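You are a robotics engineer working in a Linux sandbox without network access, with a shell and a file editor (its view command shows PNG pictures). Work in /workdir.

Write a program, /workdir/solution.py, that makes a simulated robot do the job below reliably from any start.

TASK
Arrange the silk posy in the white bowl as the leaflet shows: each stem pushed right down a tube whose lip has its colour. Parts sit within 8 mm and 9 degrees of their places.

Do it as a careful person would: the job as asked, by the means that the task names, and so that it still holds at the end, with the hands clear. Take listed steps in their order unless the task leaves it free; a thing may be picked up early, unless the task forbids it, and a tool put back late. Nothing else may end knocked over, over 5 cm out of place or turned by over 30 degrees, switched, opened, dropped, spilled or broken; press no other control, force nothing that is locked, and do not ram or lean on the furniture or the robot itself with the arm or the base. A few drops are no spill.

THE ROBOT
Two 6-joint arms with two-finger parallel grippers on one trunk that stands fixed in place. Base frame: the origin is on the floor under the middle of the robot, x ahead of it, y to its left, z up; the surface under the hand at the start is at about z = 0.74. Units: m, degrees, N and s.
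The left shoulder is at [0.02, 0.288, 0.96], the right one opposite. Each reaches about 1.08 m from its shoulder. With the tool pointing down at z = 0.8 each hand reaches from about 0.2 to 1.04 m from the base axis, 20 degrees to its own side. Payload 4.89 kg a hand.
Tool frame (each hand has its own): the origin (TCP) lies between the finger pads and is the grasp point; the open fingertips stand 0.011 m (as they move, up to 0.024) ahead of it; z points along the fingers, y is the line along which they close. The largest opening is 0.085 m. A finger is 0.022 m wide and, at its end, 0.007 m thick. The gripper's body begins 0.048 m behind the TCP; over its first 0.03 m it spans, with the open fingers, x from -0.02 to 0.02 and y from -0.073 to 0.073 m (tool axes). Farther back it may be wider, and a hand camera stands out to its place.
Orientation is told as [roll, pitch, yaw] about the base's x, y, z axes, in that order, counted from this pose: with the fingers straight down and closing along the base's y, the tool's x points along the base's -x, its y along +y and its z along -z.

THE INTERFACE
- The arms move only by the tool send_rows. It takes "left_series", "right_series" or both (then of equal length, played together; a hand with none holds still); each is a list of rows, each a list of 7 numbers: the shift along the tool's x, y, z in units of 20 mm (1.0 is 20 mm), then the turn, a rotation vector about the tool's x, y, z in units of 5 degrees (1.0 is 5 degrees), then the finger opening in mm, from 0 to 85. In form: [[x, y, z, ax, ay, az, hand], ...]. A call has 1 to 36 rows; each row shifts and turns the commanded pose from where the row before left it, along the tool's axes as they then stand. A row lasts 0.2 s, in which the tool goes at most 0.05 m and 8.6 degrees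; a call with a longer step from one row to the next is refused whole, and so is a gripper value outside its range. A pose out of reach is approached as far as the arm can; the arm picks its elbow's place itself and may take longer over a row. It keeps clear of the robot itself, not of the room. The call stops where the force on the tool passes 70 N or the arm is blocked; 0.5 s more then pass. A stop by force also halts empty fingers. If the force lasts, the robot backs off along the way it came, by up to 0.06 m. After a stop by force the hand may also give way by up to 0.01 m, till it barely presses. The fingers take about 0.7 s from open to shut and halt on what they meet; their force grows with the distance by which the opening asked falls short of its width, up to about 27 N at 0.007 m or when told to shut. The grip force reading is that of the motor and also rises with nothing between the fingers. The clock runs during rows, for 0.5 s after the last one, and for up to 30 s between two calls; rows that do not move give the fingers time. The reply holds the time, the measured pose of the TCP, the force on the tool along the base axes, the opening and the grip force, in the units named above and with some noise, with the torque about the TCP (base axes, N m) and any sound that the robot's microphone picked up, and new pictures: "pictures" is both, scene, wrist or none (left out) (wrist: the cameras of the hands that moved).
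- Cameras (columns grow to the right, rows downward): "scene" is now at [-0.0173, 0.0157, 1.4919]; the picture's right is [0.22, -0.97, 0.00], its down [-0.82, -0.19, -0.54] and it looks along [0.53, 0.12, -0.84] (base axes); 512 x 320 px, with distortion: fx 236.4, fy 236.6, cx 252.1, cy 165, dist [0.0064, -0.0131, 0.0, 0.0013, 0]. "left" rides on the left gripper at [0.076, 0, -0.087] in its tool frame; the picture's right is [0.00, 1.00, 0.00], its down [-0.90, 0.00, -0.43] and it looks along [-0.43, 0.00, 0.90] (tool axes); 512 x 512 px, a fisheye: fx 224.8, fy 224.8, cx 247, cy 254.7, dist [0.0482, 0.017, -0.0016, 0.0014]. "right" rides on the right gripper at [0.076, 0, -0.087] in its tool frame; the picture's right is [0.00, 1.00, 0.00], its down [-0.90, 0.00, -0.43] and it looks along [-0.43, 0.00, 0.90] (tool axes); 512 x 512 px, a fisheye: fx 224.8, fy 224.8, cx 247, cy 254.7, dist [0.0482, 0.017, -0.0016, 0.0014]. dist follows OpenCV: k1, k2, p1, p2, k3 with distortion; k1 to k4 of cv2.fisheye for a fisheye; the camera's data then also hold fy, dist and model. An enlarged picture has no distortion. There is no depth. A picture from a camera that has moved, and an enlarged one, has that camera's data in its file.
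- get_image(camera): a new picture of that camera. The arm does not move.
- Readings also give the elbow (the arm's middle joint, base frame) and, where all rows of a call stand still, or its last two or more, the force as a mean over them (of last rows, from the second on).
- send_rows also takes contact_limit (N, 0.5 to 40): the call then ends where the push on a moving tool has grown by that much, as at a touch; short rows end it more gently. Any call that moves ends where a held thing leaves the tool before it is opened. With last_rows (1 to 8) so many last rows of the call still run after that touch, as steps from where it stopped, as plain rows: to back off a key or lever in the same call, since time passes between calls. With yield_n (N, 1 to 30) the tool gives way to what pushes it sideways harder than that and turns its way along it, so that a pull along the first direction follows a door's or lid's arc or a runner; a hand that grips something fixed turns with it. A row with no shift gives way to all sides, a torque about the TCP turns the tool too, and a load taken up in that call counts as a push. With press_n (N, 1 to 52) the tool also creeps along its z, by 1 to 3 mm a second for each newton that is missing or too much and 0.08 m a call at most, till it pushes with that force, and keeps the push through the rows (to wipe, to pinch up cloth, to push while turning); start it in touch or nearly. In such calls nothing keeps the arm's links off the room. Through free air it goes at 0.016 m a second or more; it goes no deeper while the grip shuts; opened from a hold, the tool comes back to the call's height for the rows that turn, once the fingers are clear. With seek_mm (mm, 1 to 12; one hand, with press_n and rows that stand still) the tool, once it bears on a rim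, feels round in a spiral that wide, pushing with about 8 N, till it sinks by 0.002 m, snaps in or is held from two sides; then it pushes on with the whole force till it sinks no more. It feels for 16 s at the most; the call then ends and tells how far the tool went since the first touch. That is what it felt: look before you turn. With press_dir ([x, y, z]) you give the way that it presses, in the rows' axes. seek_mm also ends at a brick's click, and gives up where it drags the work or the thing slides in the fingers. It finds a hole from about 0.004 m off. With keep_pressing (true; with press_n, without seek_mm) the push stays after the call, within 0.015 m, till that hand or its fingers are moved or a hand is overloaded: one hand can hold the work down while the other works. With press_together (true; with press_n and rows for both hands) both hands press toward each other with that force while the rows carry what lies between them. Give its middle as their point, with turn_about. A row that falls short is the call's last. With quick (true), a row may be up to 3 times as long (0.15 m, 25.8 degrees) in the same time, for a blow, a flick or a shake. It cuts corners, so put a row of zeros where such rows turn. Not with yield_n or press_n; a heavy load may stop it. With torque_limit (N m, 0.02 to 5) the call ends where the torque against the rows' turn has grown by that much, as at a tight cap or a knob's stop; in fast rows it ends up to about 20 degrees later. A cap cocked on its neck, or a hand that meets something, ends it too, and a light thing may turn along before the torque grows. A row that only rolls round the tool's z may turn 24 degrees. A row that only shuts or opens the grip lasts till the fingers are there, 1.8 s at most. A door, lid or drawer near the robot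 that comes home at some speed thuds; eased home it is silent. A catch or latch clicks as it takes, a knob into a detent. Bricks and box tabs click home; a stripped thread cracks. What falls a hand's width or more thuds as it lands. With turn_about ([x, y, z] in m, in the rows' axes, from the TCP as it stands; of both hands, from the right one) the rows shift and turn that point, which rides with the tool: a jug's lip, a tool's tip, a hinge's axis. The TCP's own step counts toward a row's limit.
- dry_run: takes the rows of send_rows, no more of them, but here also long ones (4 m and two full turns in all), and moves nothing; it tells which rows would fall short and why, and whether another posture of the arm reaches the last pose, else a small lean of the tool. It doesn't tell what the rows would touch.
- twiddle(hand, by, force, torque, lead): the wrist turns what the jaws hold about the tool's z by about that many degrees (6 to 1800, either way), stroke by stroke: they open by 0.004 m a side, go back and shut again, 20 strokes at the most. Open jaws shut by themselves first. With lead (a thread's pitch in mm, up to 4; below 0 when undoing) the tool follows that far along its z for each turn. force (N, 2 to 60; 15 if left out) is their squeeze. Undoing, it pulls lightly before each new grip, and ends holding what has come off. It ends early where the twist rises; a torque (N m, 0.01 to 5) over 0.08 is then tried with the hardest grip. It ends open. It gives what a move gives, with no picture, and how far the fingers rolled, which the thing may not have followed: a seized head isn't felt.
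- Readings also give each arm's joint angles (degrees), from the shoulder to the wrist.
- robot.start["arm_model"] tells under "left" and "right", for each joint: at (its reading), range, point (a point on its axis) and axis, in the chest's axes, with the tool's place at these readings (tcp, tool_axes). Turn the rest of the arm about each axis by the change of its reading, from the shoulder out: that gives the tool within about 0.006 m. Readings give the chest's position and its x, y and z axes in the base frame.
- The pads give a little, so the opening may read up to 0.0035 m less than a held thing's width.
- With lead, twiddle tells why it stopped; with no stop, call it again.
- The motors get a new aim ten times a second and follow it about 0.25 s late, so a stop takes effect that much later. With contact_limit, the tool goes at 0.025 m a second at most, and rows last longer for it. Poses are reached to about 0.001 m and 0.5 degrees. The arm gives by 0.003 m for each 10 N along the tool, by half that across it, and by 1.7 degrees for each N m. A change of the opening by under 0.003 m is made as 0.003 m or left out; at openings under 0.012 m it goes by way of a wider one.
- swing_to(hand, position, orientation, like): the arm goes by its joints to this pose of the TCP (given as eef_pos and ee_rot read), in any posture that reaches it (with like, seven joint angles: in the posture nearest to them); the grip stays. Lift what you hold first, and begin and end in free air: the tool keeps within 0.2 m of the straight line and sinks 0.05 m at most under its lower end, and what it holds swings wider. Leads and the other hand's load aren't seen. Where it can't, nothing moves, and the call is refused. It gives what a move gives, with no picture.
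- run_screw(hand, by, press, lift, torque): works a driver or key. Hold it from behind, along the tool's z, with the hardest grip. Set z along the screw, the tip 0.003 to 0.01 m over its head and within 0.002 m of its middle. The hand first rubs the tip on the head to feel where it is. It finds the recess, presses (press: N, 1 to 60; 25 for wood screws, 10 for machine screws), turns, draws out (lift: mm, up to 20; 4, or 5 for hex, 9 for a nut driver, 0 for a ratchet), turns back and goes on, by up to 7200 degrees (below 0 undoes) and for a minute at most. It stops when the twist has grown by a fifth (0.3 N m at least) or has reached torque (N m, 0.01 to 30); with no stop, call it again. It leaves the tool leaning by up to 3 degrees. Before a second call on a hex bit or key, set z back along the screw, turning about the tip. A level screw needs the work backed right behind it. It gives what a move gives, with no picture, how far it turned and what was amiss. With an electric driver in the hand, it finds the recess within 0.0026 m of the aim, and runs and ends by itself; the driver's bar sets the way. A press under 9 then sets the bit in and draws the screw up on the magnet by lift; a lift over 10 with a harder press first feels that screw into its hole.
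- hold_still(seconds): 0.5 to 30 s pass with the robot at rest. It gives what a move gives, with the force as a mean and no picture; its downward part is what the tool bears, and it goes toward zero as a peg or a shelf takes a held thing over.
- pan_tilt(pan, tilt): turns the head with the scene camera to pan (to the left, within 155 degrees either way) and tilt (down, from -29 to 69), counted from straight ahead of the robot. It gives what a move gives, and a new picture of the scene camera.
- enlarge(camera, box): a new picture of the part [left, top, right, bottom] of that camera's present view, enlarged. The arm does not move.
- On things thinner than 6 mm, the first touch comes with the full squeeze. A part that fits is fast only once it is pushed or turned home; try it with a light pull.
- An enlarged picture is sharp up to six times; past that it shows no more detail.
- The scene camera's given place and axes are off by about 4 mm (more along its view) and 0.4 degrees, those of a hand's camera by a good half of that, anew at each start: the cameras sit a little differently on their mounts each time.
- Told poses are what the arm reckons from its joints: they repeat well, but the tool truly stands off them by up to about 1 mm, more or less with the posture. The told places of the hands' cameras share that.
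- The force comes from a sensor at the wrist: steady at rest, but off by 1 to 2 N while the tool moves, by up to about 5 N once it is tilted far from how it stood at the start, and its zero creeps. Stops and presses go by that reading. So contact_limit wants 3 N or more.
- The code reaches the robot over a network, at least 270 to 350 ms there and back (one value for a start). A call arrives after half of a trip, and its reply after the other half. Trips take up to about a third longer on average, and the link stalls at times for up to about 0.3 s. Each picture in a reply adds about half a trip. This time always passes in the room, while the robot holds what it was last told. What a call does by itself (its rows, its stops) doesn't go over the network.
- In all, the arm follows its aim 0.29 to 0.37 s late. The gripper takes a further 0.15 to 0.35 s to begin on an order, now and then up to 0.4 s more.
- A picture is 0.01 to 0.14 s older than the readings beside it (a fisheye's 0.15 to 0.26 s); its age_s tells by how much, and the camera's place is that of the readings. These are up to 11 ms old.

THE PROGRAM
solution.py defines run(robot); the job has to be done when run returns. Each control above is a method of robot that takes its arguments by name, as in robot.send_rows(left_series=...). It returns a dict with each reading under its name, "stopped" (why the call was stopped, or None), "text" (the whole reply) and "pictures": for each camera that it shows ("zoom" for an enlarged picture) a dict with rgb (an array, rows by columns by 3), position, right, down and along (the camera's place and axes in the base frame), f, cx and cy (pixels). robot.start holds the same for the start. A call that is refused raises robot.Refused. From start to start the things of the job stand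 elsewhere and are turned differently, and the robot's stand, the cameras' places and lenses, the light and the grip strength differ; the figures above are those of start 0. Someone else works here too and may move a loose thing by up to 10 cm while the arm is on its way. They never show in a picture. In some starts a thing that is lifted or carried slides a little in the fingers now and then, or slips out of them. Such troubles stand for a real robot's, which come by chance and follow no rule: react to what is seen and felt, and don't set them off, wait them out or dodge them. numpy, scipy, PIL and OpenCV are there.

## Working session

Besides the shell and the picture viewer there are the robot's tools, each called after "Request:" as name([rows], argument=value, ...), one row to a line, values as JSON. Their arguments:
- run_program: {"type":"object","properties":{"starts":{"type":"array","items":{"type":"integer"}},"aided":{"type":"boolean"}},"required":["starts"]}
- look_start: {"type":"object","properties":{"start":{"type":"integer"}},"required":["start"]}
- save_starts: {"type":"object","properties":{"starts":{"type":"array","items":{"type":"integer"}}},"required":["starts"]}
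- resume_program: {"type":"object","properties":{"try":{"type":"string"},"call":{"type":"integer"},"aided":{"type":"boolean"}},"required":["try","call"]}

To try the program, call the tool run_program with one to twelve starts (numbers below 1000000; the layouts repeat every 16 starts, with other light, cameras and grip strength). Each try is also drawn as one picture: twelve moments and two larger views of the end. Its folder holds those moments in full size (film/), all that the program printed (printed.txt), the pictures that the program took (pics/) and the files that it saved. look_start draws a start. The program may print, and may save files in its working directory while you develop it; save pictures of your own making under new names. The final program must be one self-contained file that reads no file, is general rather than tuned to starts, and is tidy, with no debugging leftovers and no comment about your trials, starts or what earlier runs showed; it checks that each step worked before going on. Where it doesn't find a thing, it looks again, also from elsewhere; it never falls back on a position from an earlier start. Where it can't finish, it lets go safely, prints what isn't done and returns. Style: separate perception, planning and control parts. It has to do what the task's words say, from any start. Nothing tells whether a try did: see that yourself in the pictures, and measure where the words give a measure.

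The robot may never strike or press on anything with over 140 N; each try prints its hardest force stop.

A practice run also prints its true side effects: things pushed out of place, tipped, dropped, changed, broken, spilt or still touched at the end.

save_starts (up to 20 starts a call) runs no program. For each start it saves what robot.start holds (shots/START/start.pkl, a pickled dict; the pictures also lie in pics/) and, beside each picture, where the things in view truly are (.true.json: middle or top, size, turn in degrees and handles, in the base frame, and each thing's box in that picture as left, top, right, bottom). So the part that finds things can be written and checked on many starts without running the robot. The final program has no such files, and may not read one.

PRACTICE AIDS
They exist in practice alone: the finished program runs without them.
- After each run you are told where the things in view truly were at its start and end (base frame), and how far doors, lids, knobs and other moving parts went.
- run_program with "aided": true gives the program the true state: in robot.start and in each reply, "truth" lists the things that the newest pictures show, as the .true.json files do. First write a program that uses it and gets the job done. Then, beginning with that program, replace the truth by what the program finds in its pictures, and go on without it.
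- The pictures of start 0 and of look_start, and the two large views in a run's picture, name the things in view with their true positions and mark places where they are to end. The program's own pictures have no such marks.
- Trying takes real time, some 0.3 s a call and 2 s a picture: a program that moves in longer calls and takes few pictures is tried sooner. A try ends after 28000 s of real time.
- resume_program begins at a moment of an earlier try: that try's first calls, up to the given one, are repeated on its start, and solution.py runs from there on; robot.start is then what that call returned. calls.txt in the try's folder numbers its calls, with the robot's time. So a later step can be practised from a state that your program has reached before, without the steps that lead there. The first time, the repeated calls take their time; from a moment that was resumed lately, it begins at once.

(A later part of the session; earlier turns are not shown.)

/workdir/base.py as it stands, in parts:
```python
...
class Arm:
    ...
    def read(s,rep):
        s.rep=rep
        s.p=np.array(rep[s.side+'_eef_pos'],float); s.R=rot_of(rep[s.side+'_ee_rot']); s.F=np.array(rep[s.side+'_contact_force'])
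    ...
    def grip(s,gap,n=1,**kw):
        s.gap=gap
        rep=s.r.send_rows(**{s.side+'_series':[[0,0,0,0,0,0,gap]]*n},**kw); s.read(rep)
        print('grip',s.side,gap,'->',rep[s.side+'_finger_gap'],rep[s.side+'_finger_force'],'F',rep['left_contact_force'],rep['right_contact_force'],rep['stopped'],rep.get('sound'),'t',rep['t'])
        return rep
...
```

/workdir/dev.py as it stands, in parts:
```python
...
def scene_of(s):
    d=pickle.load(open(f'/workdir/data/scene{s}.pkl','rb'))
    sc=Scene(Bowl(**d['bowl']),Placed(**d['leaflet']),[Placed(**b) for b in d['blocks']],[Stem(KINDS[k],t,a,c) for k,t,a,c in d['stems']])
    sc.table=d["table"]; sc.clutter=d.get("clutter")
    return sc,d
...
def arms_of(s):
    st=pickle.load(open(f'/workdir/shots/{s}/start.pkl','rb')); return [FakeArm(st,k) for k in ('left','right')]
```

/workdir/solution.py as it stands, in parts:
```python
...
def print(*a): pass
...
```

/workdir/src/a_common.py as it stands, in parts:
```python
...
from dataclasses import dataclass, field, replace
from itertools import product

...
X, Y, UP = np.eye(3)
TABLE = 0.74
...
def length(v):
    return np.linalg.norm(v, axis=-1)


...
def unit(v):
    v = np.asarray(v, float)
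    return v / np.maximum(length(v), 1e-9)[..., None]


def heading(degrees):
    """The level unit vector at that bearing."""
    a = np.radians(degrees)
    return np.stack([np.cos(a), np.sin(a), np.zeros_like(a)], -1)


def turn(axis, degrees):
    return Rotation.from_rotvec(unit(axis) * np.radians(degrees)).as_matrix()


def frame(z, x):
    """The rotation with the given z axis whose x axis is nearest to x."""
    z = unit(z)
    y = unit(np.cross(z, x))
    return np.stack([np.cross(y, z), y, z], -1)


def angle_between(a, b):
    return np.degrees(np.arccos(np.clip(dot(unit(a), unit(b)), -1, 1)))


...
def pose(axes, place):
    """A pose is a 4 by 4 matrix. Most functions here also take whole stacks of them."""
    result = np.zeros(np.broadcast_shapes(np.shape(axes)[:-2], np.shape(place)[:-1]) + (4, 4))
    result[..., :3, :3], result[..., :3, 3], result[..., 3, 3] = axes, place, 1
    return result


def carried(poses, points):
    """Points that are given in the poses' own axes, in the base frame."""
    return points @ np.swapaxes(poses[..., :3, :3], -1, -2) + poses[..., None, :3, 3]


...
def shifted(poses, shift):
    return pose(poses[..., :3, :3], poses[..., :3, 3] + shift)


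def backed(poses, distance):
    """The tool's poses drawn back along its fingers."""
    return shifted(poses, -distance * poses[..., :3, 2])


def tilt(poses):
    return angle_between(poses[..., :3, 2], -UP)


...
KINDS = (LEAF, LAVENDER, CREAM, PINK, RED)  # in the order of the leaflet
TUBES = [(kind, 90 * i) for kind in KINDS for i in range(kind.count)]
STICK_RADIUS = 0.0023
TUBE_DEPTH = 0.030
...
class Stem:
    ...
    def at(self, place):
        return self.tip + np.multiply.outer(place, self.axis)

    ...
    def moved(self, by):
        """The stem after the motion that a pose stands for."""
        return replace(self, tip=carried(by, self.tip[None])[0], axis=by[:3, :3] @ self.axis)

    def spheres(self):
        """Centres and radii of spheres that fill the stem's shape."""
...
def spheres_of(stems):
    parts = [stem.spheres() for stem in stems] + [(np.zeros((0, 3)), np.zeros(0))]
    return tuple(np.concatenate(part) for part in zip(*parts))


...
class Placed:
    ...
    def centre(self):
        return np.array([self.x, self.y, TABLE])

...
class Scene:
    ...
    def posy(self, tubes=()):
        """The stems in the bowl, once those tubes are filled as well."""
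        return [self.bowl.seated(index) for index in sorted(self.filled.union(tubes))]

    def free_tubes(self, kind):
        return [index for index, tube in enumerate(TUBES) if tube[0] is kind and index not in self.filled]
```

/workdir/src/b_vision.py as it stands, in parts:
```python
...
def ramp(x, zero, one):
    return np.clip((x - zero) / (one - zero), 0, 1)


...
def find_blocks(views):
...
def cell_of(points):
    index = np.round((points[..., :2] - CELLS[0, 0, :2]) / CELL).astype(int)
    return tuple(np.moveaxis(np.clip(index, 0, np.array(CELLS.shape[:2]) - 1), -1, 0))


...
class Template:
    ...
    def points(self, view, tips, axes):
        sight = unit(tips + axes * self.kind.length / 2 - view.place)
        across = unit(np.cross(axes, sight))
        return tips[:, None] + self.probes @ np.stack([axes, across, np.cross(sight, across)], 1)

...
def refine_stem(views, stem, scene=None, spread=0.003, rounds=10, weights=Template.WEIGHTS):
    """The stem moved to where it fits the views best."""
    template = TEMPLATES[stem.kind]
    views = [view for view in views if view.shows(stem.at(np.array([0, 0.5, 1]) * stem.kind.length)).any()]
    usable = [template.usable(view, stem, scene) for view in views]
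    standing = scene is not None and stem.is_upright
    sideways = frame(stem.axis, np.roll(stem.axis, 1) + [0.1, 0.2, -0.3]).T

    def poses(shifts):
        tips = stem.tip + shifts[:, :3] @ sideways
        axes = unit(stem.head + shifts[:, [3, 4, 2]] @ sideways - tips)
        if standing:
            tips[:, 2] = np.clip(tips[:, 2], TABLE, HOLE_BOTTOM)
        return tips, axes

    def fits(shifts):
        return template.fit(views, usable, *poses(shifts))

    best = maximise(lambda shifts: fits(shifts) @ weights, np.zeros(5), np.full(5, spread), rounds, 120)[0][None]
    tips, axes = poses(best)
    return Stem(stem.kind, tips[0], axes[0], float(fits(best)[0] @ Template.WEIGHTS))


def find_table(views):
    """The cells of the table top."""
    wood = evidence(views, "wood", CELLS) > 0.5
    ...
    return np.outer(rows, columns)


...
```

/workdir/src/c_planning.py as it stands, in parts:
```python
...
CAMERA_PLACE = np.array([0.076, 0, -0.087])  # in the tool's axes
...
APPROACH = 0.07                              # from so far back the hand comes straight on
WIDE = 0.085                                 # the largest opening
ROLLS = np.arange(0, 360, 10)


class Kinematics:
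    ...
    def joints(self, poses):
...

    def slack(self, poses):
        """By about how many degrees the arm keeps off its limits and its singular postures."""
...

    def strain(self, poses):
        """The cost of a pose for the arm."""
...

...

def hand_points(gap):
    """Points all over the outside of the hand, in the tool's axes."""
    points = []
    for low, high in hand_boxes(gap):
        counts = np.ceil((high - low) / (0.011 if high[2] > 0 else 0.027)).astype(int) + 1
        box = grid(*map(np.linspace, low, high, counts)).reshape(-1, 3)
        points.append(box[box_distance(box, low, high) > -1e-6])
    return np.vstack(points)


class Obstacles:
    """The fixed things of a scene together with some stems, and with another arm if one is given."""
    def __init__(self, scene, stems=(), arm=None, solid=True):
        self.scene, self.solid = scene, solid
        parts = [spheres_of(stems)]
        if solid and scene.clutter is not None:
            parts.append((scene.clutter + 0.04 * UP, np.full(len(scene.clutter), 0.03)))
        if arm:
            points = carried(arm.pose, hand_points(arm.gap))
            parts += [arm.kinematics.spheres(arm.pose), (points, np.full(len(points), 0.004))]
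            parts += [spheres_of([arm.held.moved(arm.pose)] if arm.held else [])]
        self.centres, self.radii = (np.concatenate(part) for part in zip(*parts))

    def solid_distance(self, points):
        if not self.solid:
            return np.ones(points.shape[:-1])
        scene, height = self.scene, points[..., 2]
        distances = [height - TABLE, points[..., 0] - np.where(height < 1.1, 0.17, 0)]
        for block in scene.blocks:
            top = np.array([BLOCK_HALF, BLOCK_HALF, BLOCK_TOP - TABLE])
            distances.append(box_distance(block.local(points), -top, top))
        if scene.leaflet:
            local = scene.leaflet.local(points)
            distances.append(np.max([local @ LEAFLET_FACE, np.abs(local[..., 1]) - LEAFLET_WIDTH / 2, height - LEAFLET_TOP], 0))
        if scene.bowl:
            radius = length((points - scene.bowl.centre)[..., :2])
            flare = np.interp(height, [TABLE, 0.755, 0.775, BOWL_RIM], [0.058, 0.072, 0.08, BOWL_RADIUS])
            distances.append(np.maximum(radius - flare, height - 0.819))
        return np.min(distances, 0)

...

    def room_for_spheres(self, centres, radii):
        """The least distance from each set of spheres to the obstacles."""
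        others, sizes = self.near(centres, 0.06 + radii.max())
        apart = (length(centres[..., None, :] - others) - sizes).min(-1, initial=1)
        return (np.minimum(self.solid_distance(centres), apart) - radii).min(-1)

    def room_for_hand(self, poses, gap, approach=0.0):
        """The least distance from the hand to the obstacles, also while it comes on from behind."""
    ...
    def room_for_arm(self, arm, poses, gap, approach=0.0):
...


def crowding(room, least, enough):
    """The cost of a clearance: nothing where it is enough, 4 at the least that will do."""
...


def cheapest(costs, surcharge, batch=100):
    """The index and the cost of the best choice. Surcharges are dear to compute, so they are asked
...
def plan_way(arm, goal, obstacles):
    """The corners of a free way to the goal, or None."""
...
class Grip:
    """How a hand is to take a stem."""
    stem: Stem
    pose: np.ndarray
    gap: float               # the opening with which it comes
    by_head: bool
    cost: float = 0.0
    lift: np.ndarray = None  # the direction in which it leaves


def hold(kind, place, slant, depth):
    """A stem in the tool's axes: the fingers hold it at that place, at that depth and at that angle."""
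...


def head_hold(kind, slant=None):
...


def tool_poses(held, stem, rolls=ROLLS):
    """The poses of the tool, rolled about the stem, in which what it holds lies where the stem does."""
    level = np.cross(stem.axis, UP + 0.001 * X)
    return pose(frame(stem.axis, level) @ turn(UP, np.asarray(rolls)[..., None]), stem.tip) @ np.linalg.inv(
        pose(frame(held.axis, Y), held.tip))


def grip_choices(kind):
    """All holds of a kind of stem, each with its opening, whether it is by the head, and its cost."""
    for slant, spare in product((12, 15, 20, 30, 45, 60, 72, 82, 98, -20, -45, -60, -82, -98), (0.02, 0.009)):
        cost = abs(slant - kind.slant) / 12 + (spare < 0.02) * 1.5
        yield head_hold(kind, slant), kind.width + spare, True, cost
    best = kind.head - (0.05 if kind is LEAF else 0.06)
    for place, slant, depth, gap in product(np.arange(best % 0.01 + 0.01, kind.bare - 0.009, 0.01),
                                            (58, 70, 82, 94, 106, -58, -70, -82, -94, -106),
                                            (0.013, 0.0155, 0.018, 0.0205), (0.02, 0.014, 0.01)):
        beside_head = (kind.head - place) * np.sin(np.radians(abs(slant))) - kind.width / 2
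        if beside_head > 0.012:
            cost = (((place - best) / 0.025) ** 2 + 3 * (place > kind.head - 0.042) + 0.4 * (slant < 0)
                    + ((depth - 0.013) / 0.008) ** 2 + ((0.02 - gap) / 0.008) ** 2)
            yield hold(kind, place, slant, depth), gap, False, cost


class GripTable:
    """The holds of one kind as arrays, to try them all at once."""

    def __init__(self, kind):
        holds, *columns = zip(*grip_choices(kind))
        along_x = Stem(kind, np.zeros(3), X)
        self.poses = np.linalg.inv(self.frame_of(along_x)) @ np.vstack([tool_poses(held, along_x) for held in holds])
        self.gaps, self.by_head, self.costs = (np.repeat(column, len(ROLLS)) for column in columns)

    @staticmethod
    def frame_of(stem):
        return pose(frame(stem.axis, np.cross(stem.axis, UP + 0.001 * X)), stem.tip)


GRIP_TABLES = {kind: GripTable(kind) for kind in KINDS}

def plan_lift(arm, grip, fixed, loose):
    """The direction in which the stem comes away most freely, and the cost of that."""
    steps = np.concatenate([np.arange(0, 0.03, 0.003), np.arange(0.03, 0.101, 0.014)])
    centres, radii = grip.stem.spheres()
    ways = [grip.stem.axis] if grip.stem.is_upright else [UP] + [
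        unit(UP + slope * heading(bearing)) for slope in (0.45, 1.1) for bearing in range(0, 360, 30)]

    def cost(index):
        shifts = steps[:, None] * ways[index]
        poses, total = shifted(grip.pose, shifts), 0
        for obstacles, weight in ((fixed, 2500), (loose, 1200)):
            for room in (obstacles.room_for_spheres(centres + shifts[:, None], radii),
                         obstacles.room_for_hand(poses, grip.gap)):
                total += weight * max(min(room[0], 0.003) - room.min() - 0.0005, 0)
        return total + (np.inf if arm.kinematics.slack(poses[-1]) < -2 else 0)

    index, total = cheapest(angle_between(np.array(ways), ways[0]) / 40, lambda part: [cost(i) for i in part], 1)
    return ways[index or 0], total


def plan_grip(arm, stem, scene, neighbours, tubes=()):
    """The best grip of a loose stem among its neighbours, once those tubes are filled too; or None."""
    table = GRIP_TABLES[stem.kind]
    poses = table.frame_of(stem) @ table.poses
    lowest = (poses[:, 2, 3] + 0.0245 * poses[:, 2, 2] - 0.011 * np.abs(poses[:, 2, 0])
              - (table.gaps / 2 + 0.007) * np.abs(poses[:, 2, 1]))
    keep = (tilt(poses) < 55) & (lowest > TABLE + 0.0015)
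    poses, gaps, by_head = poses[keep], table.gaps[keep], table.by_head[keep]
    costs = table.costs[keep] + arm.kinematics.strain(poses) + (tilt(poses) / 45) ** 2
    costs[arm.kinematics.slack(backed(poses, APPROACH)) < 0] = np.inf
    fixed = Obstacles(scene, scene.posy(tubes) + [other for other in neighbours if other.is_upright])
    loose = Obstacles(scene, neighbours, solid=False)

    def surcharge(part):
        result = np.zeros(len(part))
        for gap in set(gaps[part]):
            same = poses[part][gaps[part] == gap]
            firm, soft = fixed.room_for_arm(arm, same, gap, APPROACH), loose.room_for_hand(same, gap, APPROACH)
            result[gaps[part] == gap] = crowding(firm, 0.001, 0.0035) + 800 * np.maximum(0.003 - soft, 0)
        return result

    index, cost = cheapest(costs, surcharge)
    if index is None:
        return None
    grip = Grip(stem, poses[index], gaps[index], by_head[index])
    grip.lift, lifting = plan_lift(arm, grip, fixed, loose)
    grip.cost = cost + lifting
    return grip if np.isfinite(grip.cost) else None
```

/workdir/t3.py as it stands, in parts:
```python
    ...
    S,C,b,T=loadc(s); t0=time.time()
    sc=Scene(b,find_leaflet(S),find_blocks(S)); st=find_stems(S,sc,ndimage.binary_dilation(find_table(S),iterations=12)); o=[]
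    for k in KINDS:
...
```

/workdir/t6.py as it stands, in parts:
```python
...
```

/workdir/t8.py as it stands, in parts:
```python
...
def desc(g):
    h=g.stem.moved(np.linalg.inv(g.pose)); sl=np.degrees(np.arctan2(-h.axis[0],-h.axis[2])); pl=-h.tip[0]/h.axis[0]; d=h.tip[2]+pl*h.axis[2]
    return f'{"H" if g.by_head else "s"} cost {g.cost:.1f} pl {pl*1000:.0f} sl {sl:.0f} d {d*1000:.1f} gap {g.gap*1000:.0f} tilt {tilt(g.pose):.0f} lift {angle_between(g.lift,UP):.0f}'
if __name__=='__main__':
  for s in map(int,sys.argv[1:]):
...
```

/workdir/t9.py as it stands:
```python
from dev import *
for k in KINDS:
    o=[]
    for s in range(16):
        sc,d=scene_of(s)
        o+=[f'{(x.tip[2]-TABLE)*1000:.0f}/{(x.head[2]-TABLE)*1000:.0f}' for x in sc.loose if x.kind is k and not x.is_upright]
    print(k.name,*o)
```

```bash
cd /workdir && export OMP_NUM_THREADS=1; python3 - <<'EOF'
p='src/b_vision.py'; s=open(p).read()
s=s.replace('''    standing = scene is not None and stem.is_upright
''','''    heights = (-np.inf, np.inf)
    if scene and scene.table[cell_of(stem.tip)]:
        heights = (TABLE, HOLE_BOTTOM) if stem.is_upright else (TABLE + STICK_RADIUS, np.inf)
''')
s=s.replace('''        axes = unit(stem.head + shifts[:, [3, 4, 2]] @ sideways - tips)
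        if standing:
            tips[:, 2] = np.clip(tips[:, 2], TABLE, HOLE_BOTTOM)
        return tips, axes
''','''        tips[:, 2] = np.clip(tips[:, 2], *heights)
        return tips, unit(stem.head + shifts[:, [3, 4, 2]] @ sideways - tips)
''')
open(p,'w').write(s)
p='src/c_planning.py'; s=open(p).read()
s=s.replace("(0.013, 0.0155, 0.018, 0.0205)","(0.013, 0.016, 0.0185, 0.0205, 0.0225)").replace("(lowest > TABLE + 0.0015)","(lowest > TABLE + 0.0005)").replace("crowding(firm, 0.001, 0.0035)","crowding(firm, 0.0005, 0.0035)")
open(p,'w').write(s)
p='t3.py'; s=open(p).read()
s=s.replace("find_blocks(S)); st=","find_blocks(S)); sc.table=find_table(S); st=")
open(p,'w').write(s)
EOF
bash all.sh t3.py; bash all.sh t6.py; python3 t9.py;  bash all.sh t8.py
```

```text
0 2 6 | leaf 73 68 63 58 36? | lave 55 52 51 48 | crea 75 67 67 64 | pink 81? 75 65 58 | red  61?
1 2 6 | leaf 74 73(e10) 71 67 | lave 52 50 49 45 | crea 71 68 68 64 | pink 71 58 57? 56 | red  63?
2 2 5 | leaf 76 69 61 61 36? | lave 51 51 51 44 | crea 72 66 64 62 | pink 66 66 64 55? | red  65?
3 2 7 | leaf 73 66 66 60 | lave 54 53 49 48 | crea 76 69 68 65 | pink 73 69? 69 66 | red  69?
4 2 6 | leaf 77 71 68 63 | lave 52 49 47 47 | crea 72 68 65 60 | pink 69 66 65 59? | red  68?
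5 2 7 | leaf 75 69 63 63 42? | lave 52 51 50 45 | crea 67 67 60 57 | pink 67 66 65 61? | red  57?
6 2 5 | leaf 73 66 59 51(e11) | lave 55 48 48(e8) 47 | crea 74 68 63 60 | pink 71 63? 58 54 | red  57?
7 2 5 | leaf 73 72 67 61 | lave 55 54 53 52 | crea 79 72 71 69 | pink 77 67 67 66? | red  65?
8 2 6 | leaf 70 67 62 59 46(e26) 33? | lave 53 52 50 50 | crea 71 69 63 56 | pink 70 70 67? 63 | red  62?
9 2 6 | leaf 72 71 67 64 34? | lave 53 52 50 47 | crea 75 71 68 65 | pink 75 71 71 67? | red  64?
10 2 6 | leaf 69 66 57 57 | lave 50 46 46 45 | crea 74 73 72 59 | pink 70 68 64 55? | red  63?
11 2 6 | leaf 65 58 57 55 | lave 50 49 48 45 | crea 73 68 64 50 | pink 66 66 65 58? | red  67?
12 2 6 | leaf 70 67 60 58 41? | lave 54 50 49 47(e9) | crea 72 67 65 60 | pink 77 73 68 61? 43(e24) | red  64?
13 2 6 | leaf 73 71 62 57 40? | lave 54 54 51 48 | crea 70 66 62 54 | pink 67 62? 61 57 | red  66?
14 2 6 | leaf 72 59 57 56 | lave 52 50 50 41(e7) | crea 71 66 65 60 | pink 71 69 65? 64 | red  71?
15 2 5 | leaf 65 60 58 55 37? | lave 52 49 48 47(e9) | crea 70 68 66 61 | pink 68 61? 57 54 | red  68?
leaf sprig 2/15 5/16 5/17 17/49 -1/16 4/28 6/19 2/16 2/18 5/16 2/21 2/16 -4/13 2/17 2/20 2/21 4/15 3/17 3/21 2/20 3/20 1/19 4/18 3/21 3/18 2/14 3/20 4/21 2/17 2/16 4/19 -1/17 2/17 3/22 3/21 2/20 2/18 3/21 2/17 2/20 5/18 3/19 2/23 2/17 2/16 2/18 2/13 2/17 4/10 2/17 2/17 2/17 2/14 3/19 5/22 2/18 4/23 3/20 2/19 2/16 2/22 2/14 2/16
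lavender stem
cream rose -4/18 2/19 2/52 2/20 2/13 5/18 2/14 2/21 2/24 3/23 2/22 3/23 4/20 2/22 2/22 2/22 3/23 2/18 2/23 4/24 3/22 3/26 2/20 3/23 -4/21 2/21 2/22 14/52 2/18 26/53 2/21 2/23 4/24 2/19 4/23 2/22 3/27 2/20 20/52 3/22 2/20 2/22 2/26 2/21 2/26 3/25 2/27 2/25 2/19 2/20 2/26 2/24 3/20 4/20 18/25 4/23 4/23 2/23 4/21 2/22 4/23 2/23 2/21
pink rose 2/25 2/25 2/21 2/21 2/24 2/20 3/19 2/18 2/23 2/21 2/21 2/21 2/19 2/20 18/21 3/21 2/26 2/23 2/21 27/55 2/24 3/23 2/23 2/23 2/20 2/22 4/23 3/25 2/19 3/23 2/18 3/23 3/23 2/24 4/19 2/54 -1/19 3/23 3/22 2/21 3/21 2/23 2/53 25/55 3/22 3/20 3/21 3/26 5/25 2/19 2/28 2/15 2/22 2/25 3/23 4/27 2/15 2/18 2/24 2/21 2/15 2/21 2/26 2/25
red rose 5/21 4/24 29/57 3/24 3/28 3/25 2/26 4/22 3/22 4/24 2/24 5/33 2/21 5/25 9/27 1/19
0 leaf sprig [0.369 0.247 0.755] right s cost 4.2 pl 15 sl 82 d 22.5 gap 20 tilt 0 lift 0 0.2
0 leaf sprig [0.371 0.594 0.756] NONE 0.2
0 leaf sprig [ 0.59  -0.285  0.757] right s cost 7.0 pl 45 sl 82 d 22.5 gap 10 tilt 30 lift 0 0.4
0 cream rose [0.353 0.485 0.758] right s cost 7.1 pl 61 sl 58 d 22.5 gap 10 tilt 23 lift 0 0.1
0 time 5 median 0.8 clutter 217
1 leaf sprig [0.343 0.472 0.768] right s cost 8.2 pl 35 sl 70 d 20.5 gap 10 tilt 11 lift 0 1.0
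1 pink rose [0.607 0.004 0.76 ] NONE 2.8
1 time 6 median 0.8 clutter 217
2 cream rose [0.388 0.212 0.764] right H cost 4.4 pl 111 sl 72 d 5.0 gap 60 tilt 7 lift 0 1.7
2 pink rose [0.53  0.281 0.761] left s cost 3.6 pl 51 sl 106 d 22.5 gap 20 tilt 24 lift 24 1.6
2 pink rose [ 0.605 -0.265  0.761] left H cost 8.4 pl 131 sl 82 d 5.0 gap 60 tilt 0 lift 0 1.3
2 time 9 median 0.8 clutter 187
3 leaf sprig [ 0.337 -0.175  0.753] NONE 0.0
3 leaf sprig [0.393 0.277 0.76 ] left s cost 14.1 pl 45 sl 82 d 22.5 gap 20 tilt 10 lift 24 0.8
3 cream rose [0.458 0.216 0.762] left s cost 4.9 pl 21 sl 82 d 22.5 gap 20 tilt 2 lift 0 1.0
3 time 3 median 0.7 clutter 210
4 time 2 median 0.5 clutter 187
5 time 2 median 0.5 clutter 187
6 leaf sprig [0.296 0.573 0.754] NONE 0.1
6 cream rose [ 0.57  -0.241  0.762] left H cost 6.3 pl 111 sl 82 d 5.0 gap 60 tilt 2 lift 0 1.0
6 time 3 median 0.7 clutter 217
7 leaf sprig [ 0.347 -0.243  0.756] left s cost 6.1 pl 45 sl 58 d 22.5 gap 10 tilt 24 lift 0 0.2
7 cream rose [0.323 0.492 0.758] right s cost 3.5 pl 61 sl 58 d 22.5 gap 14 tilt 25 lift 0 0.3
7 pink rose [0.476 0.175 0.758] right s cost 8.3 pl 81 sl -94 d 22.5 gap 10 tilt 41 lift 24 2.5
7 time 6 median 0.7 clutter 211
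8 cream rose [ 0.433 -0.282  0.762] right s cost 6.7 pl 61 sl 70 d 22.5 gap 10 tilt 49 lift 0 0.9
8 time 3 median 0.7 clutter 187
9 cream rose [0.629 0.028 0.762] left s cost 4.9 pl 61 sl 82 d 22.5 gap 14 tilt 40 lift 24 1.5
9 time 3 median 0.7 clutter 211
10 pink rose [0.402 0.487 0.763] right s cost 3.9 pl 71 sl 82 d 22.5 gap 10 tilt 20 lift 0 1.3
10 time 5 median 0.8 clutter 187
11 leaf sprig [0.589 0.294 0.753] left s cost 5.8 pl 45 sl 82 d 20.5 gap 20 tilt 1 lift 0 0.1
11 pink rose [0.548 0.044 0.761] left s cost 3.7 pl 61 sl 94 d 22.5 gap 14 tilt 23 lift 24 1.5
11 time 5 median 0.8 clutter 211
12 leaf sprig [0.38  0.361 0.757] NONE 0.2
12 time 2 median 0.8 clutter 217
13 cream rose [0.421 0.    0.76 ] left s cost 4.3 pl 71 sl 70 d 16.0 gap 20 tilt 11 lift 0 0.9
13 time 4 median 0.6 clutter 216
14 leaf sprig [0.341 0.488 0.758] right s cost 19.9 pl 45 sl 58 d 22.5 gap 10 tilt 22 lift 24 0.2
14 leaf sprig [ 0.479 -0.05   0.76 ] NONE 0.5
14 time 2 median 0.6 clutter 210
15 time 2 median 0.7 clutter 217
```

```bash
cd /workdir && export OMP_NUM_THREADS=1; python3 - <<'EOF'
p='src/c_planning.py'; s=open(p).read()
s=s.replace("points[..., 0] - np.where(height < 1.1, 0.17, 0)]","np.maximum(points[..., 0] - 0.15, height - 0.88)]")
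s=s.replace('''    stem: Stem
    pose: np.ndarray
    gap: float               # the opening with which it comes
    by_head: bool
''','''    arm: object
    stem: Stem
    pose: np.ndarray
    gap: float               # the opening with which it comes
''')
s=s.replace('''def tool_poses(''','''def place_held(held):
    """The place along a held stem that lies between the fingertips."""
    return (0.012 * UP - held.tip) @ held.axis


def is_by_head(held):
    return place_held(held) > held.kind.bare


def frame_of(stem):
    return pose(frame(stem.axis, np.cross(stem.axis, UP + 0.001 * X)), stem.tip)


def tool_poses(''')
s=s.replace('''    level = np.cross(stem.axis, UP + 0.001 * X)
    return pose(frame(stem.axis, level) @ turn(UP, np.asarray(rolls)[..., None]), stem.tip) @ np.linalg.inv(
        pose(frame(held.axis, Y), held.tip))
''','''    rolled = frame_of(stem) @ pose(turn(UP, rolls[:, None]), np.zeros(3))
    return rolled @ np.linalg.inv(pose(frame(held.axis, Y), held.tip))
''')
s=s.replace("each with its opening, whether it is by the head, and its cost","each with its opening and its cost").replace("spare, True, cost","spare, cost").replace("gap, False, cost","gap, cost")
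a=s.index('class GripTable:'); b=s.index('def plan_lift')
s=s[:a]+'''@cache
def grip_table(kind):
    """The tool's poses in a stem's own axes for all holds and rolls, with their openings and costs."""
    holds, gaps, costs = zip(*grip_choices(kind))
    stem = Stem(kind, np.zeros(3), X)
    poses = np.linalg.inv(frame_of(stem)) @ np.vstack([tool_poses(held, stem) for held in holds])
    return poses, np.repeat(gaps, len(ROLLS)), np.repeat(costs, len(ROLLS))


'''+s[b:]
s=s.replace('def plan_lift(arm, grip,','def plan_lift(grip,').replace("(np.inf if arm.kinematics.slack(poses[-1]) < -2 else 0)","(np.inf if grip.arm.kinematics.slack(poses[-1]) < -2 else 0)").replace("plan_lift(arm, grip,","plan_lift(grip,")
a=s.index('    table = GRIP_TABLES[stem.kind]'); b=s.index('    costs[arm.kinematics.slack(backed')
s=s[:a]+'''    poses, gaps, costs = grip_table(stem.kind)
    poses = frame_of(stem) @ poses
    lowest = (poses[:, 2, 3] + 0.0245 * poses[:, 2, 2] - 0.011 * np.abs(poses[:, 2, 0])
              - (gaps / 2 + 0.007) * np.abs(poses[:, 2, 1]))
    keep = (tilt(poses) < 55) & (lowest > TABLE + 0.0005)
    poses, gaps = poses[keep], gaps[keep]
    costs = costs[keep] + arm.kinematics.strain(poses) + (tilt(poses) / 45) ** 2
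'''+s[b:]
s=s.replace("Grip(stem, poses[index], gaps[index], by_head[index])","Grip(arm, stem, poses[index], gaps[index])")
s=s.replace('''def hand_points(gap):''','''@cache
def hand_points(gap):''')
s+='''

def plan_job(arms, scene):
    """The grip of the stem that is to be taken next, or None. That is one of the kind whose turn it
    is, unless another one has to be put out of the way first."""
    def best_grip(stem, alone=False, tubes=()):
        neighbours = [] if alone else [other for other in scene.loose if other is not stem]
        grips = [grip for arm in arms if (grip := plan_grip(arm, stem, scene, neighbours, tubes))]
        return min(grips, key=lambda grip: grip.cost + length(stem.head - grip.arm.kinematics.base), default=None)

    def cost(grip):
        return grip.cost if grip else np.inf

    def gets_shut_in(stem):
        if length(stem.at(np.linspace(0, stem.kind.length, 5))[:, :2] - scene.bowl.centre[:2]).min() > 0.19:
            return False
        later = cost(best_grip(stem, True, scene.free_tubes(kind)))
        return later > AWKWARD and later > cost(best_grip(stem, True)) + 1.5

    def apart(a, b):
        return length(a.spheres()[0][:, None] - b.spheres()[0]).min()

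    kind = scene.next_kind()
    wanted = [stem for stem in scene.loose if gets_shut_in(stem)] or [s for s in scene.loose if s.kind is kind]
    best = min(map(best_grip, wanted), key=cost, default=None)
    if cost(best) > AWKWARD:
        hemmed = [stem for stem in wanted if cost(best_grip(stem, True)) < cost(best) - 2]
        for stem, other in sorted(product(hemmed, scene.loose), key=lambda pair: apart(*pair)):
            if other not in wanted and apart(stem, other) < 0.1 and cost(grip := best_grip(other)) < cost(best) - 2:
                return grip
    return best


# ----- handing over, putting in and putting down -----------------------------

def plan_meeting(holder, helper, scene):
    """Poses in which the holder shows its stem and the helper looks at it from the side, or None.
    From there the helper can take the head, if the holder has the stick."""
    held, kind, by_head = holder.held, holder.held.kind, is_by_head(holder.held)
    side = np.sign((holder if by_head else helper).kinematics.base[1])
    view = hold(kind, kind.head - 0.06, 90, 0.02) if by_head else head_hold(kind, 35)
    now, choices, costs = held.moved(holder.pose).head, [], []
    for x, y, z, lean, quarter in product((0.44, 0.52), np.arange(-0.18, 0.5, 0.06), (0.91, 0.97, 1.03), (35, 50), (90, -90)):
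        head, axis = np.array([x, y, z]), turn(X, -side * lean) @ UP
        stem = Stem(kind, head - axis * kind.head, axis)
        showing, near = tool_poses(held, stem), tool_poses(view, stem, ROLLS + quarter)
        poses = [showing, backed(near, 0.09)]
        if not by_head:
            poses += [backed(showing, 0.09), tool_poses(head_hold(kind), stem, ROLLS + quarter)]
        choices.append(np.stack(poses, 1))
        over_bowl = ramp(length(stem.at(0.06)[:2] - scene.bowl.centre[:2]), 0.24, 0.12)
        costs.append(np.full(len(ROLLS), 2 * length(head - now) + 5 * z + 3 * over_bowl - 3 * x))
    choices, costs, arms = np.vstack(choices), np.concatenate(costs), [holder, helper] * 2
    for arm, poses in zip(arms, np.swapaxes(choices, 0, 1)):
        costs += arm.kinematics.strain(poses) * 2 / choices.shape[1]
    obstacles = Obstacles(scene, scene.posy() + scene.loose)
    centres, radii = held.spheres()

    def surcharge(part):
        rooms = [obstacles.room_for_arm(arm, poses, WIDE) for arm, poses in zip(arms, np.swapaxes(choices[part], 0, 1))]
        rooms.append(obstacles.room_for_spheres(carried(choices[part, 0], centres), radii))
        return crowding(np.min(rooms, 0), 0.015, 0.04)

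    index, _ = cheapest(costs, surcharge, 20)
    return None if index is None else choices[index, :2]


def plan_take(taker, giver, scene):
    """The grip by the head of the stem that the giver holds by the stick, or None."""
    stem = giver.held.moved(giver.pose)
    kind, gap = stem.kind, stem.kind.width + 0.022
    poses = tool_poses(head_hold(kind), stem)
    costs = (taker.kinematics.strain(poses) + taker.kinematics.strain(backed(poses, APPROACH))
             + (angle_between(poses[:, :3, 1], taker.pose[:3, 1]) / 30) ** 2)
    obstacles = Obstacles(scene, scene.posy() + scene.loose, giver)

    def surcharge(part):
        rooms = [obstacles.room_for_arm(taker, poses[part], opening, APPROACH) for opening in (gap, kind.width)]
        return crowding(np.min(rooms, 0), 0.001, 0.006)

    index, _ = cheapest(costs, surcharge)
    return None if index is None else Grip(taker, stem, poses[index], gap)


def plan_insertion(arm, scene):
    """A free tube for the held stem, and the tool's roll about the stem there; or None."""
    kind = arm.held.kind
    obstacles, options = Obstacles(scene, scene.posy() + scene.loose), []
    for tube in scene.free_tubes(kind):
        seated = scene.bowl.seated(tube)
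        poses = tool_poses(arm.held, seated)
        above = shifted(poses, seated.axis * (TUBE_DEPTH + HOVER))
        ends = [poses, above, shifted(above, UP * APPROACH), backed(poses, APPROACH)]
        room = np.minimum(obstacles.room_for_arm(arm, poses, kind.width + RELEASE, APPROACH),
                          obstacles.room_for_arm(arm, above, kind.width))
        wraps = np.ptp([arm.kinematics.joints(end)[:, 5] for end in ends], axis=0) > 90
        lip = scene.bowl.tube(tube)[0]
        sight = np.linspace(lip, carried(above, CAMERA_PLACE[None])[:, 0], 25, axis=1)[:, 4:]
        costs = (np.max([arm.kinematics.strain(end) for end in ends], 0) + crowding(room, 0.001, 0.008)
                 + (obstacles.room_for_spheres(sight, np.zeros(1)) < 0.002) + 1.5 * length(lip - arm.kinematics.base))
        options += [(cost, tube, roll) for cost, roll in zip(costs[~wraps], ROLLS[~wraps]) if np.isfinite(cost)]
    return min(options)[1:] if options else None


def plan_put_down(arm, scene):
    """A pose in which the held stem lies at a free place of the table, or None."""
    held, kind = arm.held, arm.held.kind
    inside = ndimage.binary_erosion(scene.table, iterations=12)
    heads = np.repeat(CELLS[::8, ::8][inside[::8, ::8]], 12, 0) + UP * kind.width / 2
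    rise = (kind.width / 2 - STICK_RADIUS) / kind.head
    axes = unit(heading(np.arange(len(heads)) * 30.0) + UP * rise)
    line = heads[:, None] - axes[:, None] * np.linspace(0, kind.head, 5)[:, None]
    costs = (3 * length(heads - held.moved(arm.pose).head)
             + crowding(length(line - scene.bowl.centre).min(1), 0.17, 0.24)
             + np.where(inside[cell_of(line)].all(1), 0, np.inf))
    obstacles, chosen = Obstacles(scene, scene.posy(range(len(TUBES))) + scene.loose), {}

    def surcharge(part):
        total = crowding(obstacles.room_for_spheres(line[part], np.zeros(1), table=False), 0.03, 0.07)
        for i, index in enumerate(part):
            if np.isfinite(total[i]):
                poses = tool_poses(held, Stem(kind, line[index, -1], axes[index]))
                poses = poses[tilt(poses) < tilt(poses).min() + 12]
                fingertips = carried(poses, hand_points(arm.gap + RELEASE))[..., 2].min(1)
                poses = shifted(poses, UP * np.maximum(TABLE + 0.004 - fingertips, 0.003)[:, None])
                cost = (arm.kinematics.strain(poses) + arm.kinematics.strain(shifted(poses, UP * APPROACH))
                        + crowding(obstacles.room_for_arm(arm, poses, arm.gap + RELEASE, APPROACH), 0.002, 0.004))
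                total[i] += cost.min()
                chosen[index] = poses[cost.argmin()]
        return total

    return chosen.get(cheapest(costs, surcharge)[0])
'''
s=s.replace('''ROLLS = np.arange(0, 360, 10)
''','''RELEASE = 0.014                              # by so much the fingers open to let go
HOVER = 0.014                                # of the tip over the lip, before it goes in
AWKWARD = 6.5                                # the cost of a grip that is better avoided
ROLLS = np.arange(0, 360, 10)
''')
s=s.replace('''    def solid_distance(self, points):''','''    def solid_distance(self, points, table=True):''').replace('''        distances = [height - TABLE, np.maximum(points[..., 0] - 0.15, height - 0.88)]''','''        distances = [np.maximum(points[..., 0] - 0.15, height - 0.88)] + [height - TABLE] * table''')
s=s.replace("def room_for_spheres(self, centres, radii):","def room_for_spheres(self, centres, radii, table=True):").replace("np.minimum(self.solid_distance(centres), apart)","np.minimum(self.solid_distance(centres, table), apart)").replace("self.near(centres, 0.06 + radii.max())","self.near(centres, 0.07 + radii.max())")
s=s.replace('''            parts += [spheres_of([arm.held.moved(arm.pose)] if arm.held else [])]
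''','')
open(p,'w').write(s)
p='src/a_common.py'; s=open(p).read()
s=s.replace("from itertools import product","from functools import cache\nfrom itertools import product")
s+='''
    def next_kind(self):
        return next((kind for kind in KINDS if self.free_tubes(kind)), None)
'''
open(p,'w').write(s)
p='t8.py'; s=open(p).read()
s=s.replace('g.by_head','is_by_head(h)')
open(p,'w').write(s)
EOF
cat > t10.py <<'EOF'
from dev import *
import dev
def desc(g):
    h=g.stem.moved(np.linalg.inv(g.pose)); sl=np.degrees(np.arctan2(-h.axis[0],-h.axis[2])); pl=-h.tip[0]/h.axis[0]; d=h.tip[2]+pl*h.axis[2]
    return f'{"H" if is_by_head(h) else "s"} cost {g.cost:.1f} pl {pl*1000:.0f} sl {sl:.0f} d {d*1000:.1f} gap {g.gap*1000:.0f} tilt {tilt(g.pose):.0f} lift {angle_between(g.lift,UP):.0f}'
def sim(s,verbose=False):
    sc,d=scene_of(s); A=arms_of(s); t0=time.time(); worst=0; tl=[]
    def other(a): return A[1-A.index(a)]
    def go(a,goal,tag):
        o=other(a); w=plan_way(a,goal,Obstacles(sc,sc.posy()+sc.loose+([o.held.moved(o.pose)] if o.held else []),o))
        if w is None: print(s,'  NO WAY',tag,a.side,a.pose[:3,3].round(2),goal[:3,3].round(2))
        elif verbose and len(w)>1: print('    way',tag,len(w))
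        a.pose=goal
    for n in range(30):
        if not sc.next_kind(): break
        t1=time.time(); g=plan_job(A,sc); worst=max(worst,time.time()-t1)
        if g is None: print(s,'  STUCK',sc.next_kind().name,[x.head.round(3) for x in sc.loose if x.kind is sc.next_kind()]); break
        a=g.arm; b=other(a); st=g.stem; aside=st.kind is not sc.next_kind()
        if verbose or aside or g.cost>6: print(s,'aside' if aside else 'take',st.kind.name,st.head.round(3),a.side,desc(g))
        go(b,b.rest,'park'); a.gap=g.gap; go(a,backed(g.pose,APPROACH),'pick')
        a.held=st.moved(np.linalg.inv(g.pose)); sc.loose.remove(st); a.pose=shifted(g.pose,g.lift*.1); a.gap=st.kind.width if is_by_head(a.held) else .004
        if not aside:
            m=plan_meeting(a,b,sc)
            if m is None: print(s,'  NO MEETING',desc(g)); aside=True
            else:
                go(a,m[0],'meet'); b.gap=WIDE; go(b,m[1],'view')
                if verbose: print('    meet',a.held.moved(a.pose).head.round(2),tilt(m).round())
                if not is_by_head(a.held):
                    t=plan_take(b,a,sc)
                    if t is None: print(s,'  NO TAKE',desc(g)); aside=True
                    else:
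                        b.gap=t.gap; go(b,backed(t.pose,APPROACH),'take'); b.pose=t.pose; b.held=t.stem.moved(np.linalg.inv(t.pose)); b.gap=st.kind.width; a.held=None; a.pose=backed(a.pose,.09); a.gap=WIDE; a,b=b,a
                go(b,b.rest,'park2')
        if not aside:
            p=plan_insertion(a,sc)
            if p is None: print(s,'  NO INSERT',a.side,sc.free_tubes(st.kind),desc(g)); aside=True
            else:
                se=sc.bowl.seated(p[0]); P=tool_poses(a.held,se,np.array([p[1]]))[0]; go(a,shifted(P,se.axis*(TUBE_DEPTH+HOVER)+UP*APPROACH),'insert'); tl.append(int(tilt(P)))
                if verbose: print('    insert',a.side,p,tilt(P).round(),Obstacles(sc,sc.posy()+sc.loose).room_for_hand(P,st.kind.width+RELEASE,APPROACH).round(4),a.kinematics.slack(P).round())
                a.pose=backed(P,APPROACH); a.held=None; sc.filled.add(p[0])
        if aside:
            t1=time.time(); P=plan_put_down(a,sc); worst=max(worst,time.time()-t1)
            if P is None: print(s,'  NO PUT DOWN'); break
            go(a,shifted(P,UP*APPROACH),'down'); x=a.held.moved(P); print(s,'   put at',x.head.round(3),x.tip.round(3),tilt(P).round()); x.tip[2]=TABLE+STICK_RADIUS; sc.loose.append(x); a.held=None; a.pose=backed(P,APPROACH)
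    print(s,'filled',len(sc.filled),'time',round(time.time()-t0),'worst',round(worst,1),'tilts',*tl)
if __name__=='__main__':
    for s in map(int,sys.argv[1:]): sim(s,len(sys.argv)==2)
EOF
time python3 t10.py 5
```

```text
5 take leaf sprig [ 0.645 -0.007  0.758] right s cost 0.5 pl 45 sl 82 d 18.5 gap 20 tilt 1 lift 0
    meet [ 0.52 -0.18  0.91] [42. 42.]
    way insert 3
    insert left (2, np.int64(190)) 8.0 0.0235 13.0
5 take leaf sprig [0.54  0.312 0.761] left s cost 0.5 pl 45 sl 82 d 18.5 gap 20 tilt 2 lift 0
    way pick 3
    way meet 2
    meet [0.52 0.42 0.97] [42. 42.]
    insert right (3, np.int64(180)) 6.0 0.026 49.0
5 take leaf sprig [ 0.417 -0.012  0.759] right s cost 0.7 pl 45 sl 82 d 18.5 gap 20 tilt 3 lift 0
    way pick 3
    way meet 3
    meet [ 0.52 -0.18  0.91] [42. 42.]
    way insert 3
    insert left (1, np.int64(180)) 6.0 0.026 41.0
5 take leaf sprig [0.405 0.209 0.76 ] left s cost 0.7 pl 35 sl 82 d 18.5 gap 20 tilt 2 lift 0
    way pick 3
    meet [0.52 0.42 0.97] [42. 42.]
    way insert 2
    insert right (0, np.int64(200)) 12.0 0.0207 31.0
5 take lavender stem [ 0.442 -0.197  0.843] right H cost 0.7 pl 95 sl 30 d 5.0 gap 35 tilt 27 lift 3
    way pick 3
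    meet [ 0.52 -0.18  0.91] [42. 48.]
    way insert 3
    insert right (7, np.int64(180)) 6.0 0.0198 48.0
5 take lavender stem [0.441 0.391 0.843] left H cost 0.7 pl 95 sl 30 d 5.0 gap 35 tilt 27 lift 3
    meet [0.44 0.42 0.91] [42. 48.]
    insert left (5, np.int64(180)) 6.0 0.0198 28.0
5 take lavender stem [ 0.51  -0.047  0.843] right H cost 0.8 pl 95 sl 30 d 5.0 gap 35 tilt 29 lift 2
    meet [ 0.52 -0.12  0.91] [42. 48.]
    insert right (6, np.int64(210)) 17.0 0.0228 18.0
5 take lavender stem [0.513 0.545 0.841] left H cost 0.9 pl 95 sl 30 d 5.0 gap 35 tilt 29 lift 1
    meet [0.52 0.48 0.91] [42. 48.]
    way insert 3
    insert left (4, np.int64(180)) 6.0 0.0198 58.0
5 take cream rose [0.697 0.493 0.763] left s cost 0.2 pl 51 sl 82 d 16.0 gap 20 tilt 2 lift 0
    way pick 3
    meet [0.52 0.48 0.91] [42. 42.]
    way insert 3
    insert right (10, np.int64(210)) 12.0 0.0104 21.0
5 take cream rose [ 0.704 -0.039  0.766] right s cost 0.2 pl 51 sl 82 d 16.0 gap 20 tilt 4 lift 0
    way pick 2
    meet [ 0.52 -0.06  0.91] [42. 42.]
    way insert 3
    insert left (9, np.int64(180)) 4.0 0.0155 30.0
5 take cream rose [ 0.369 -0.229  0.762] right s cost 0.2 pl 51 sl 82 d 16.0 gap 20 tilt 2 lift 0
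    meet [ 0.52 -0.18  0.91] [42. 42.]
    way insert 3
    insert left (8, np.int64(180)) 4.0 0.0155 56.0
5 take cream rose [0.632 0.288 0.76 ] left s cost 0.4 pl 61 sl 82 d 16.0 gap 20 tilt 1 lift 0
    way pick 2
    meet [0.52 0.42 0.91] [42. 42.]
    way insert 3
    insert right (11, np.int64(180)) 4.0 0.0155 47.0
5 take pink rose [0.565 0.713 0.763] left s cost 0.1 pl 71 sl 82 d 16.0 gap 20 tilt 1 lift 0
    meet [0.52 0.48 0.91] [37. 47.]
    way insert 3
    insert right (15, np.int64(230)) 13.0 0.0105 65.0
5 take pink rose [ 0.589 -0.341  0.763] right s cost 0.1 pl 71 sl 82 d 16.0 gap 20 tilt 1 lift 0
    meet [ 0.52 -0.18  0.91] [42. 42.]
    way insert 3
    insert left (14, np.int64(130)) 13.0 0.0106 19.0
5 take pink rose [0.385 0.386 0.764] left s cost 0.4 pl 71 sl 70 d 16.0 gap 20 tilt 10 lift 0
    way pick 2
    meet [0.44 0.36 0.91] [33. 42.]
    way insert 2
    insert right (12, np.int64(230)) 13.0 0.0106 41.0
5 take pink rose [0.394 0.042 0.763] left s cost 0.9 pl 81 sl 70 d 18.5 gap 20 tilt 15 lift 0
    way pick 2
    way meet 3
    meet [ 0.52 -0.12  0.91] [32. 42.]
    way insert 3
    insert right (13, np.int64(130)) 13.0 0.0105 37.0
5 take red rose [0.769 0.605 0.765] left s cost 0.0 pl 87 sl 82 d 13.0 gap 20 tilt 0 lift 0
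    meet [0.52 0.48 0.97] [37. 47.]
5   NO INSERT right [16] s cost 0.0 pl 87 sl 82 d 13.0 gap 20 tilt 0 lift 0
5   NO WAY down right [0.52 0.48 0.97] [ 0.7  -0.17  0.85]
5    put at [ 0.704 -0.176  0.779] [ 0.704 -0.322  0.76 ] 71.0
5 take red rose [ 0.704 -0.176  0.762] right s cost 0.1 pl 87 sl 82 d 16.0 gap 20 tilt 0 lift 0
    meet [ 0.52 -0.06  0.91] [37. 47.]
5   NO INSERT left [16] s cost 0.1 pl 87 sl 82 d 16.0 gap 20 tilt 0 lift 0
    way down 3
5    put at [0.736 0.496 0.775] [0.736 0.35  0.755] 70.0
5 take red rose [0.736 0.496 0.762] left s cost 0.1 pl 87 sl 82 d 16.0 gap 20 tilt 0 lift 0
    meet [0.52 0.48 0.97] [37. 47.]
5   NO INSERT right [16] s cost 0.1 pl 87 sl 82 d 16.0 gap 20 tilt 0 lift 0
5   NO WAY down right [0.52 0.48 0.97] [ 0.7  -0.17  0.85]
5    put at [ 0.704 -0.176  0.779] [ 0.704 -0.322  0.76 ] 71.0
5 take red rose [ 0.704 -0.176  0.762] right s cost 0.1 pl 87 sl 82 d 16.0 gap 20 tilt 0 lift 0
    meet [ 0.52 -0.06  0.91] [37. 47.]
5   NO INSERT left [16] s cost 0.1 pl 87 sl 82 d 16.0 gap 20 tilt 0 lift 0
    way down 3
5    put at [0.736 0.496 0.775] [0.736 0.35  0.755] 70.0
5 take red rose [0.736 0.496 0.762] left s cost 0.1 pl 87 sl 82 d 16.0 gap 20 tilt 0 lift 0
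    meet [0.52 0.48 0.97] [37. 47.]
5   NO INSERT right [16] s cost 0.1 pl 87 sl 82 d 16.0 gap 20 tilt 0 lift 0
5   NO WAY down right [0.52 0.48 0.97] [ 0.7  -0.17  0.85]
5    put at [ 0.704 -0.176  0.779] [ 0.704 -0.322  0.76 ] 71.0
5 take red rose [ 0.704 -0.176  0.762] right s cost 0.1 pl 87 sl 82 d 16.0 gap 20 tilt 0 lift 0
    meet [ 0.52 -0.06  0.91] [37. 47.]
5   NO INSERT left [16] s cost 0.1 pl 87 sl 82 d 16.0 gap 20 tilt 0 lift 0
    way down 3
5    put at [0.736 0.496 0.775] [0.736 0.35  0.755] 70.0
5 take red rose [0.736 0.496 0.762] left s cost 0.1 pl 87 sl 82 d 16.0 gap 20 tilt 0 lift 0
    meet [0.52 0.48 0.97] [37. 47.]
5   NO INSERT right [16] s cost 0.1 pl 87 sl 82 d 16.0 gap 20 tilt 0 lift 0
5   NO WAY down right [0.52 0.48 0.97] [ 0.7  -0.17  0.85]
5    put at [ 0.704 -0.176  0.779] [ 0.704 -0.322  0.76 ] 71.0
5 take red rose [ 0.704 -0.176  0.762] right s cost 0.1 pl 87 sl 82 d 16.0 gap 20 tilt 0 lift 0
    meet [ 0.52 -0.06  0.91] [37. 47.]
5   NO INSERT left [16] s cost 0.1 pl 87 sl 82 d 16.0 gap 20 tilt 0 lift 0
    way down 3
5    put at [0.736 0.496 0.775] [0.736 0.35  0.755] 70.0
5 take red rose [0.736 0.496 0.762] left s cost 0.1 pl 87 sl 82 d 16.0 gap 20 tilt 0 lift 0
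    meet [0.52 0.48 0.97] [37. 47.]
5   NO INSERT right [16] s cost 0.1 pl 87 sl 82 d 16.0 gap 20 tilt 0 lift 0
5   NO WAY down right [0.52 0.48 0.97] [ 0.7  -0.17  0.85]
5    put at [ 0.704 -0.176  0.779] [ 0.704 -0.322  0.76 ] 71.0
5 take red rose [ 0.704 -0.176  0.762] right s cost 0.1 pl 87 sl 82 d 16.0 gap 20 tilt 0 lift 0
    meet [ 0.52 -0.06  0.91] [37. 47.]
5   NO INSERT left [16] s cost 0.1 pl 87 sl 82 d 16.0 gap 20 tilt 0 lift 0
    way down 3
5    put at [0.736 0.496 0.775] [0.736 0.35  0.755] 70.0
5 take red rose [0.736 0.496 0.762] left s cost 0.1 pl 87 sl 82 d 16.0 gap 20 tilt 0 lift 0
    meet [0.52 0.48 0.97] [37. 47.]
5   NO INSERT right [16] s cost 0.1 pl 87 sl 82 d 16.0 gap 20 tilt 0 lift 0
5   NO WAY down right [0.52 0.48 0.97] [ 0.7  -0.17  0.85]
5    put at [ 0.704 -0.176  0.779] [ 0.704 -0.322  0.76 ] 71.0
5 take red rose [ 0.704 -0.176  0.762] right s cost 0.1 pl 87 sl 82 d 16.0 gap 20 tilt 0 lift 0
    meet [ 0.52 -0.06  0.91] [37. 47.]
5   NO INSERT left [16] s cost 0.1 pl 87 sl 82 d 16.0 gap 20 tilt 0 lift 0
    way down 3
5    put at [0.736 0.496 0.775] [0.736 0.35  0.755] 70.0
5 take red rose [0.736 0.496 0.762] left s cost 0.1 pl 87 sl 82 d 16.0 gap 20 tilt 0 lift 0
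    meet [0.52 0.48 0.97] [37. 47.]
5   NO INSERT right [16] s cost 0.1 pl 87 sl 82 d 16.0 gap 20 tilt 0 lift 0
5   NO WAY down right [0.52 0.48 0.97] [ 0.7  -0.17  0.85]
5    put at [ 0.704 -0.176  0.779] [ 0.704 -0.322  0.76 ] 71.0
5 take red rose [ 0.704 -0.176  0.762] right s cost 0.1 pl 87 sl 82 d 16.0 gap 20 tilt 0 lift 0
    meet [ 0.52 -0.06  0.91] [37. 47.]
5   NO INSERT left [16] s cost 0.1 pl 87 sl 82 d 16.0 gap 20 tilt 0 lift 0
    way down 3
5    put at [0.736 0.496 0.775] [0.736 0.35  0.755] 70.0
5 filled 16 time 102 worst 5.7 tilts 8 6 6 12 6 6 17 6 11 4 4 4 12 12 12 12
real	1m42.039s
user	1m41.156s
sys	0m0.486s
```

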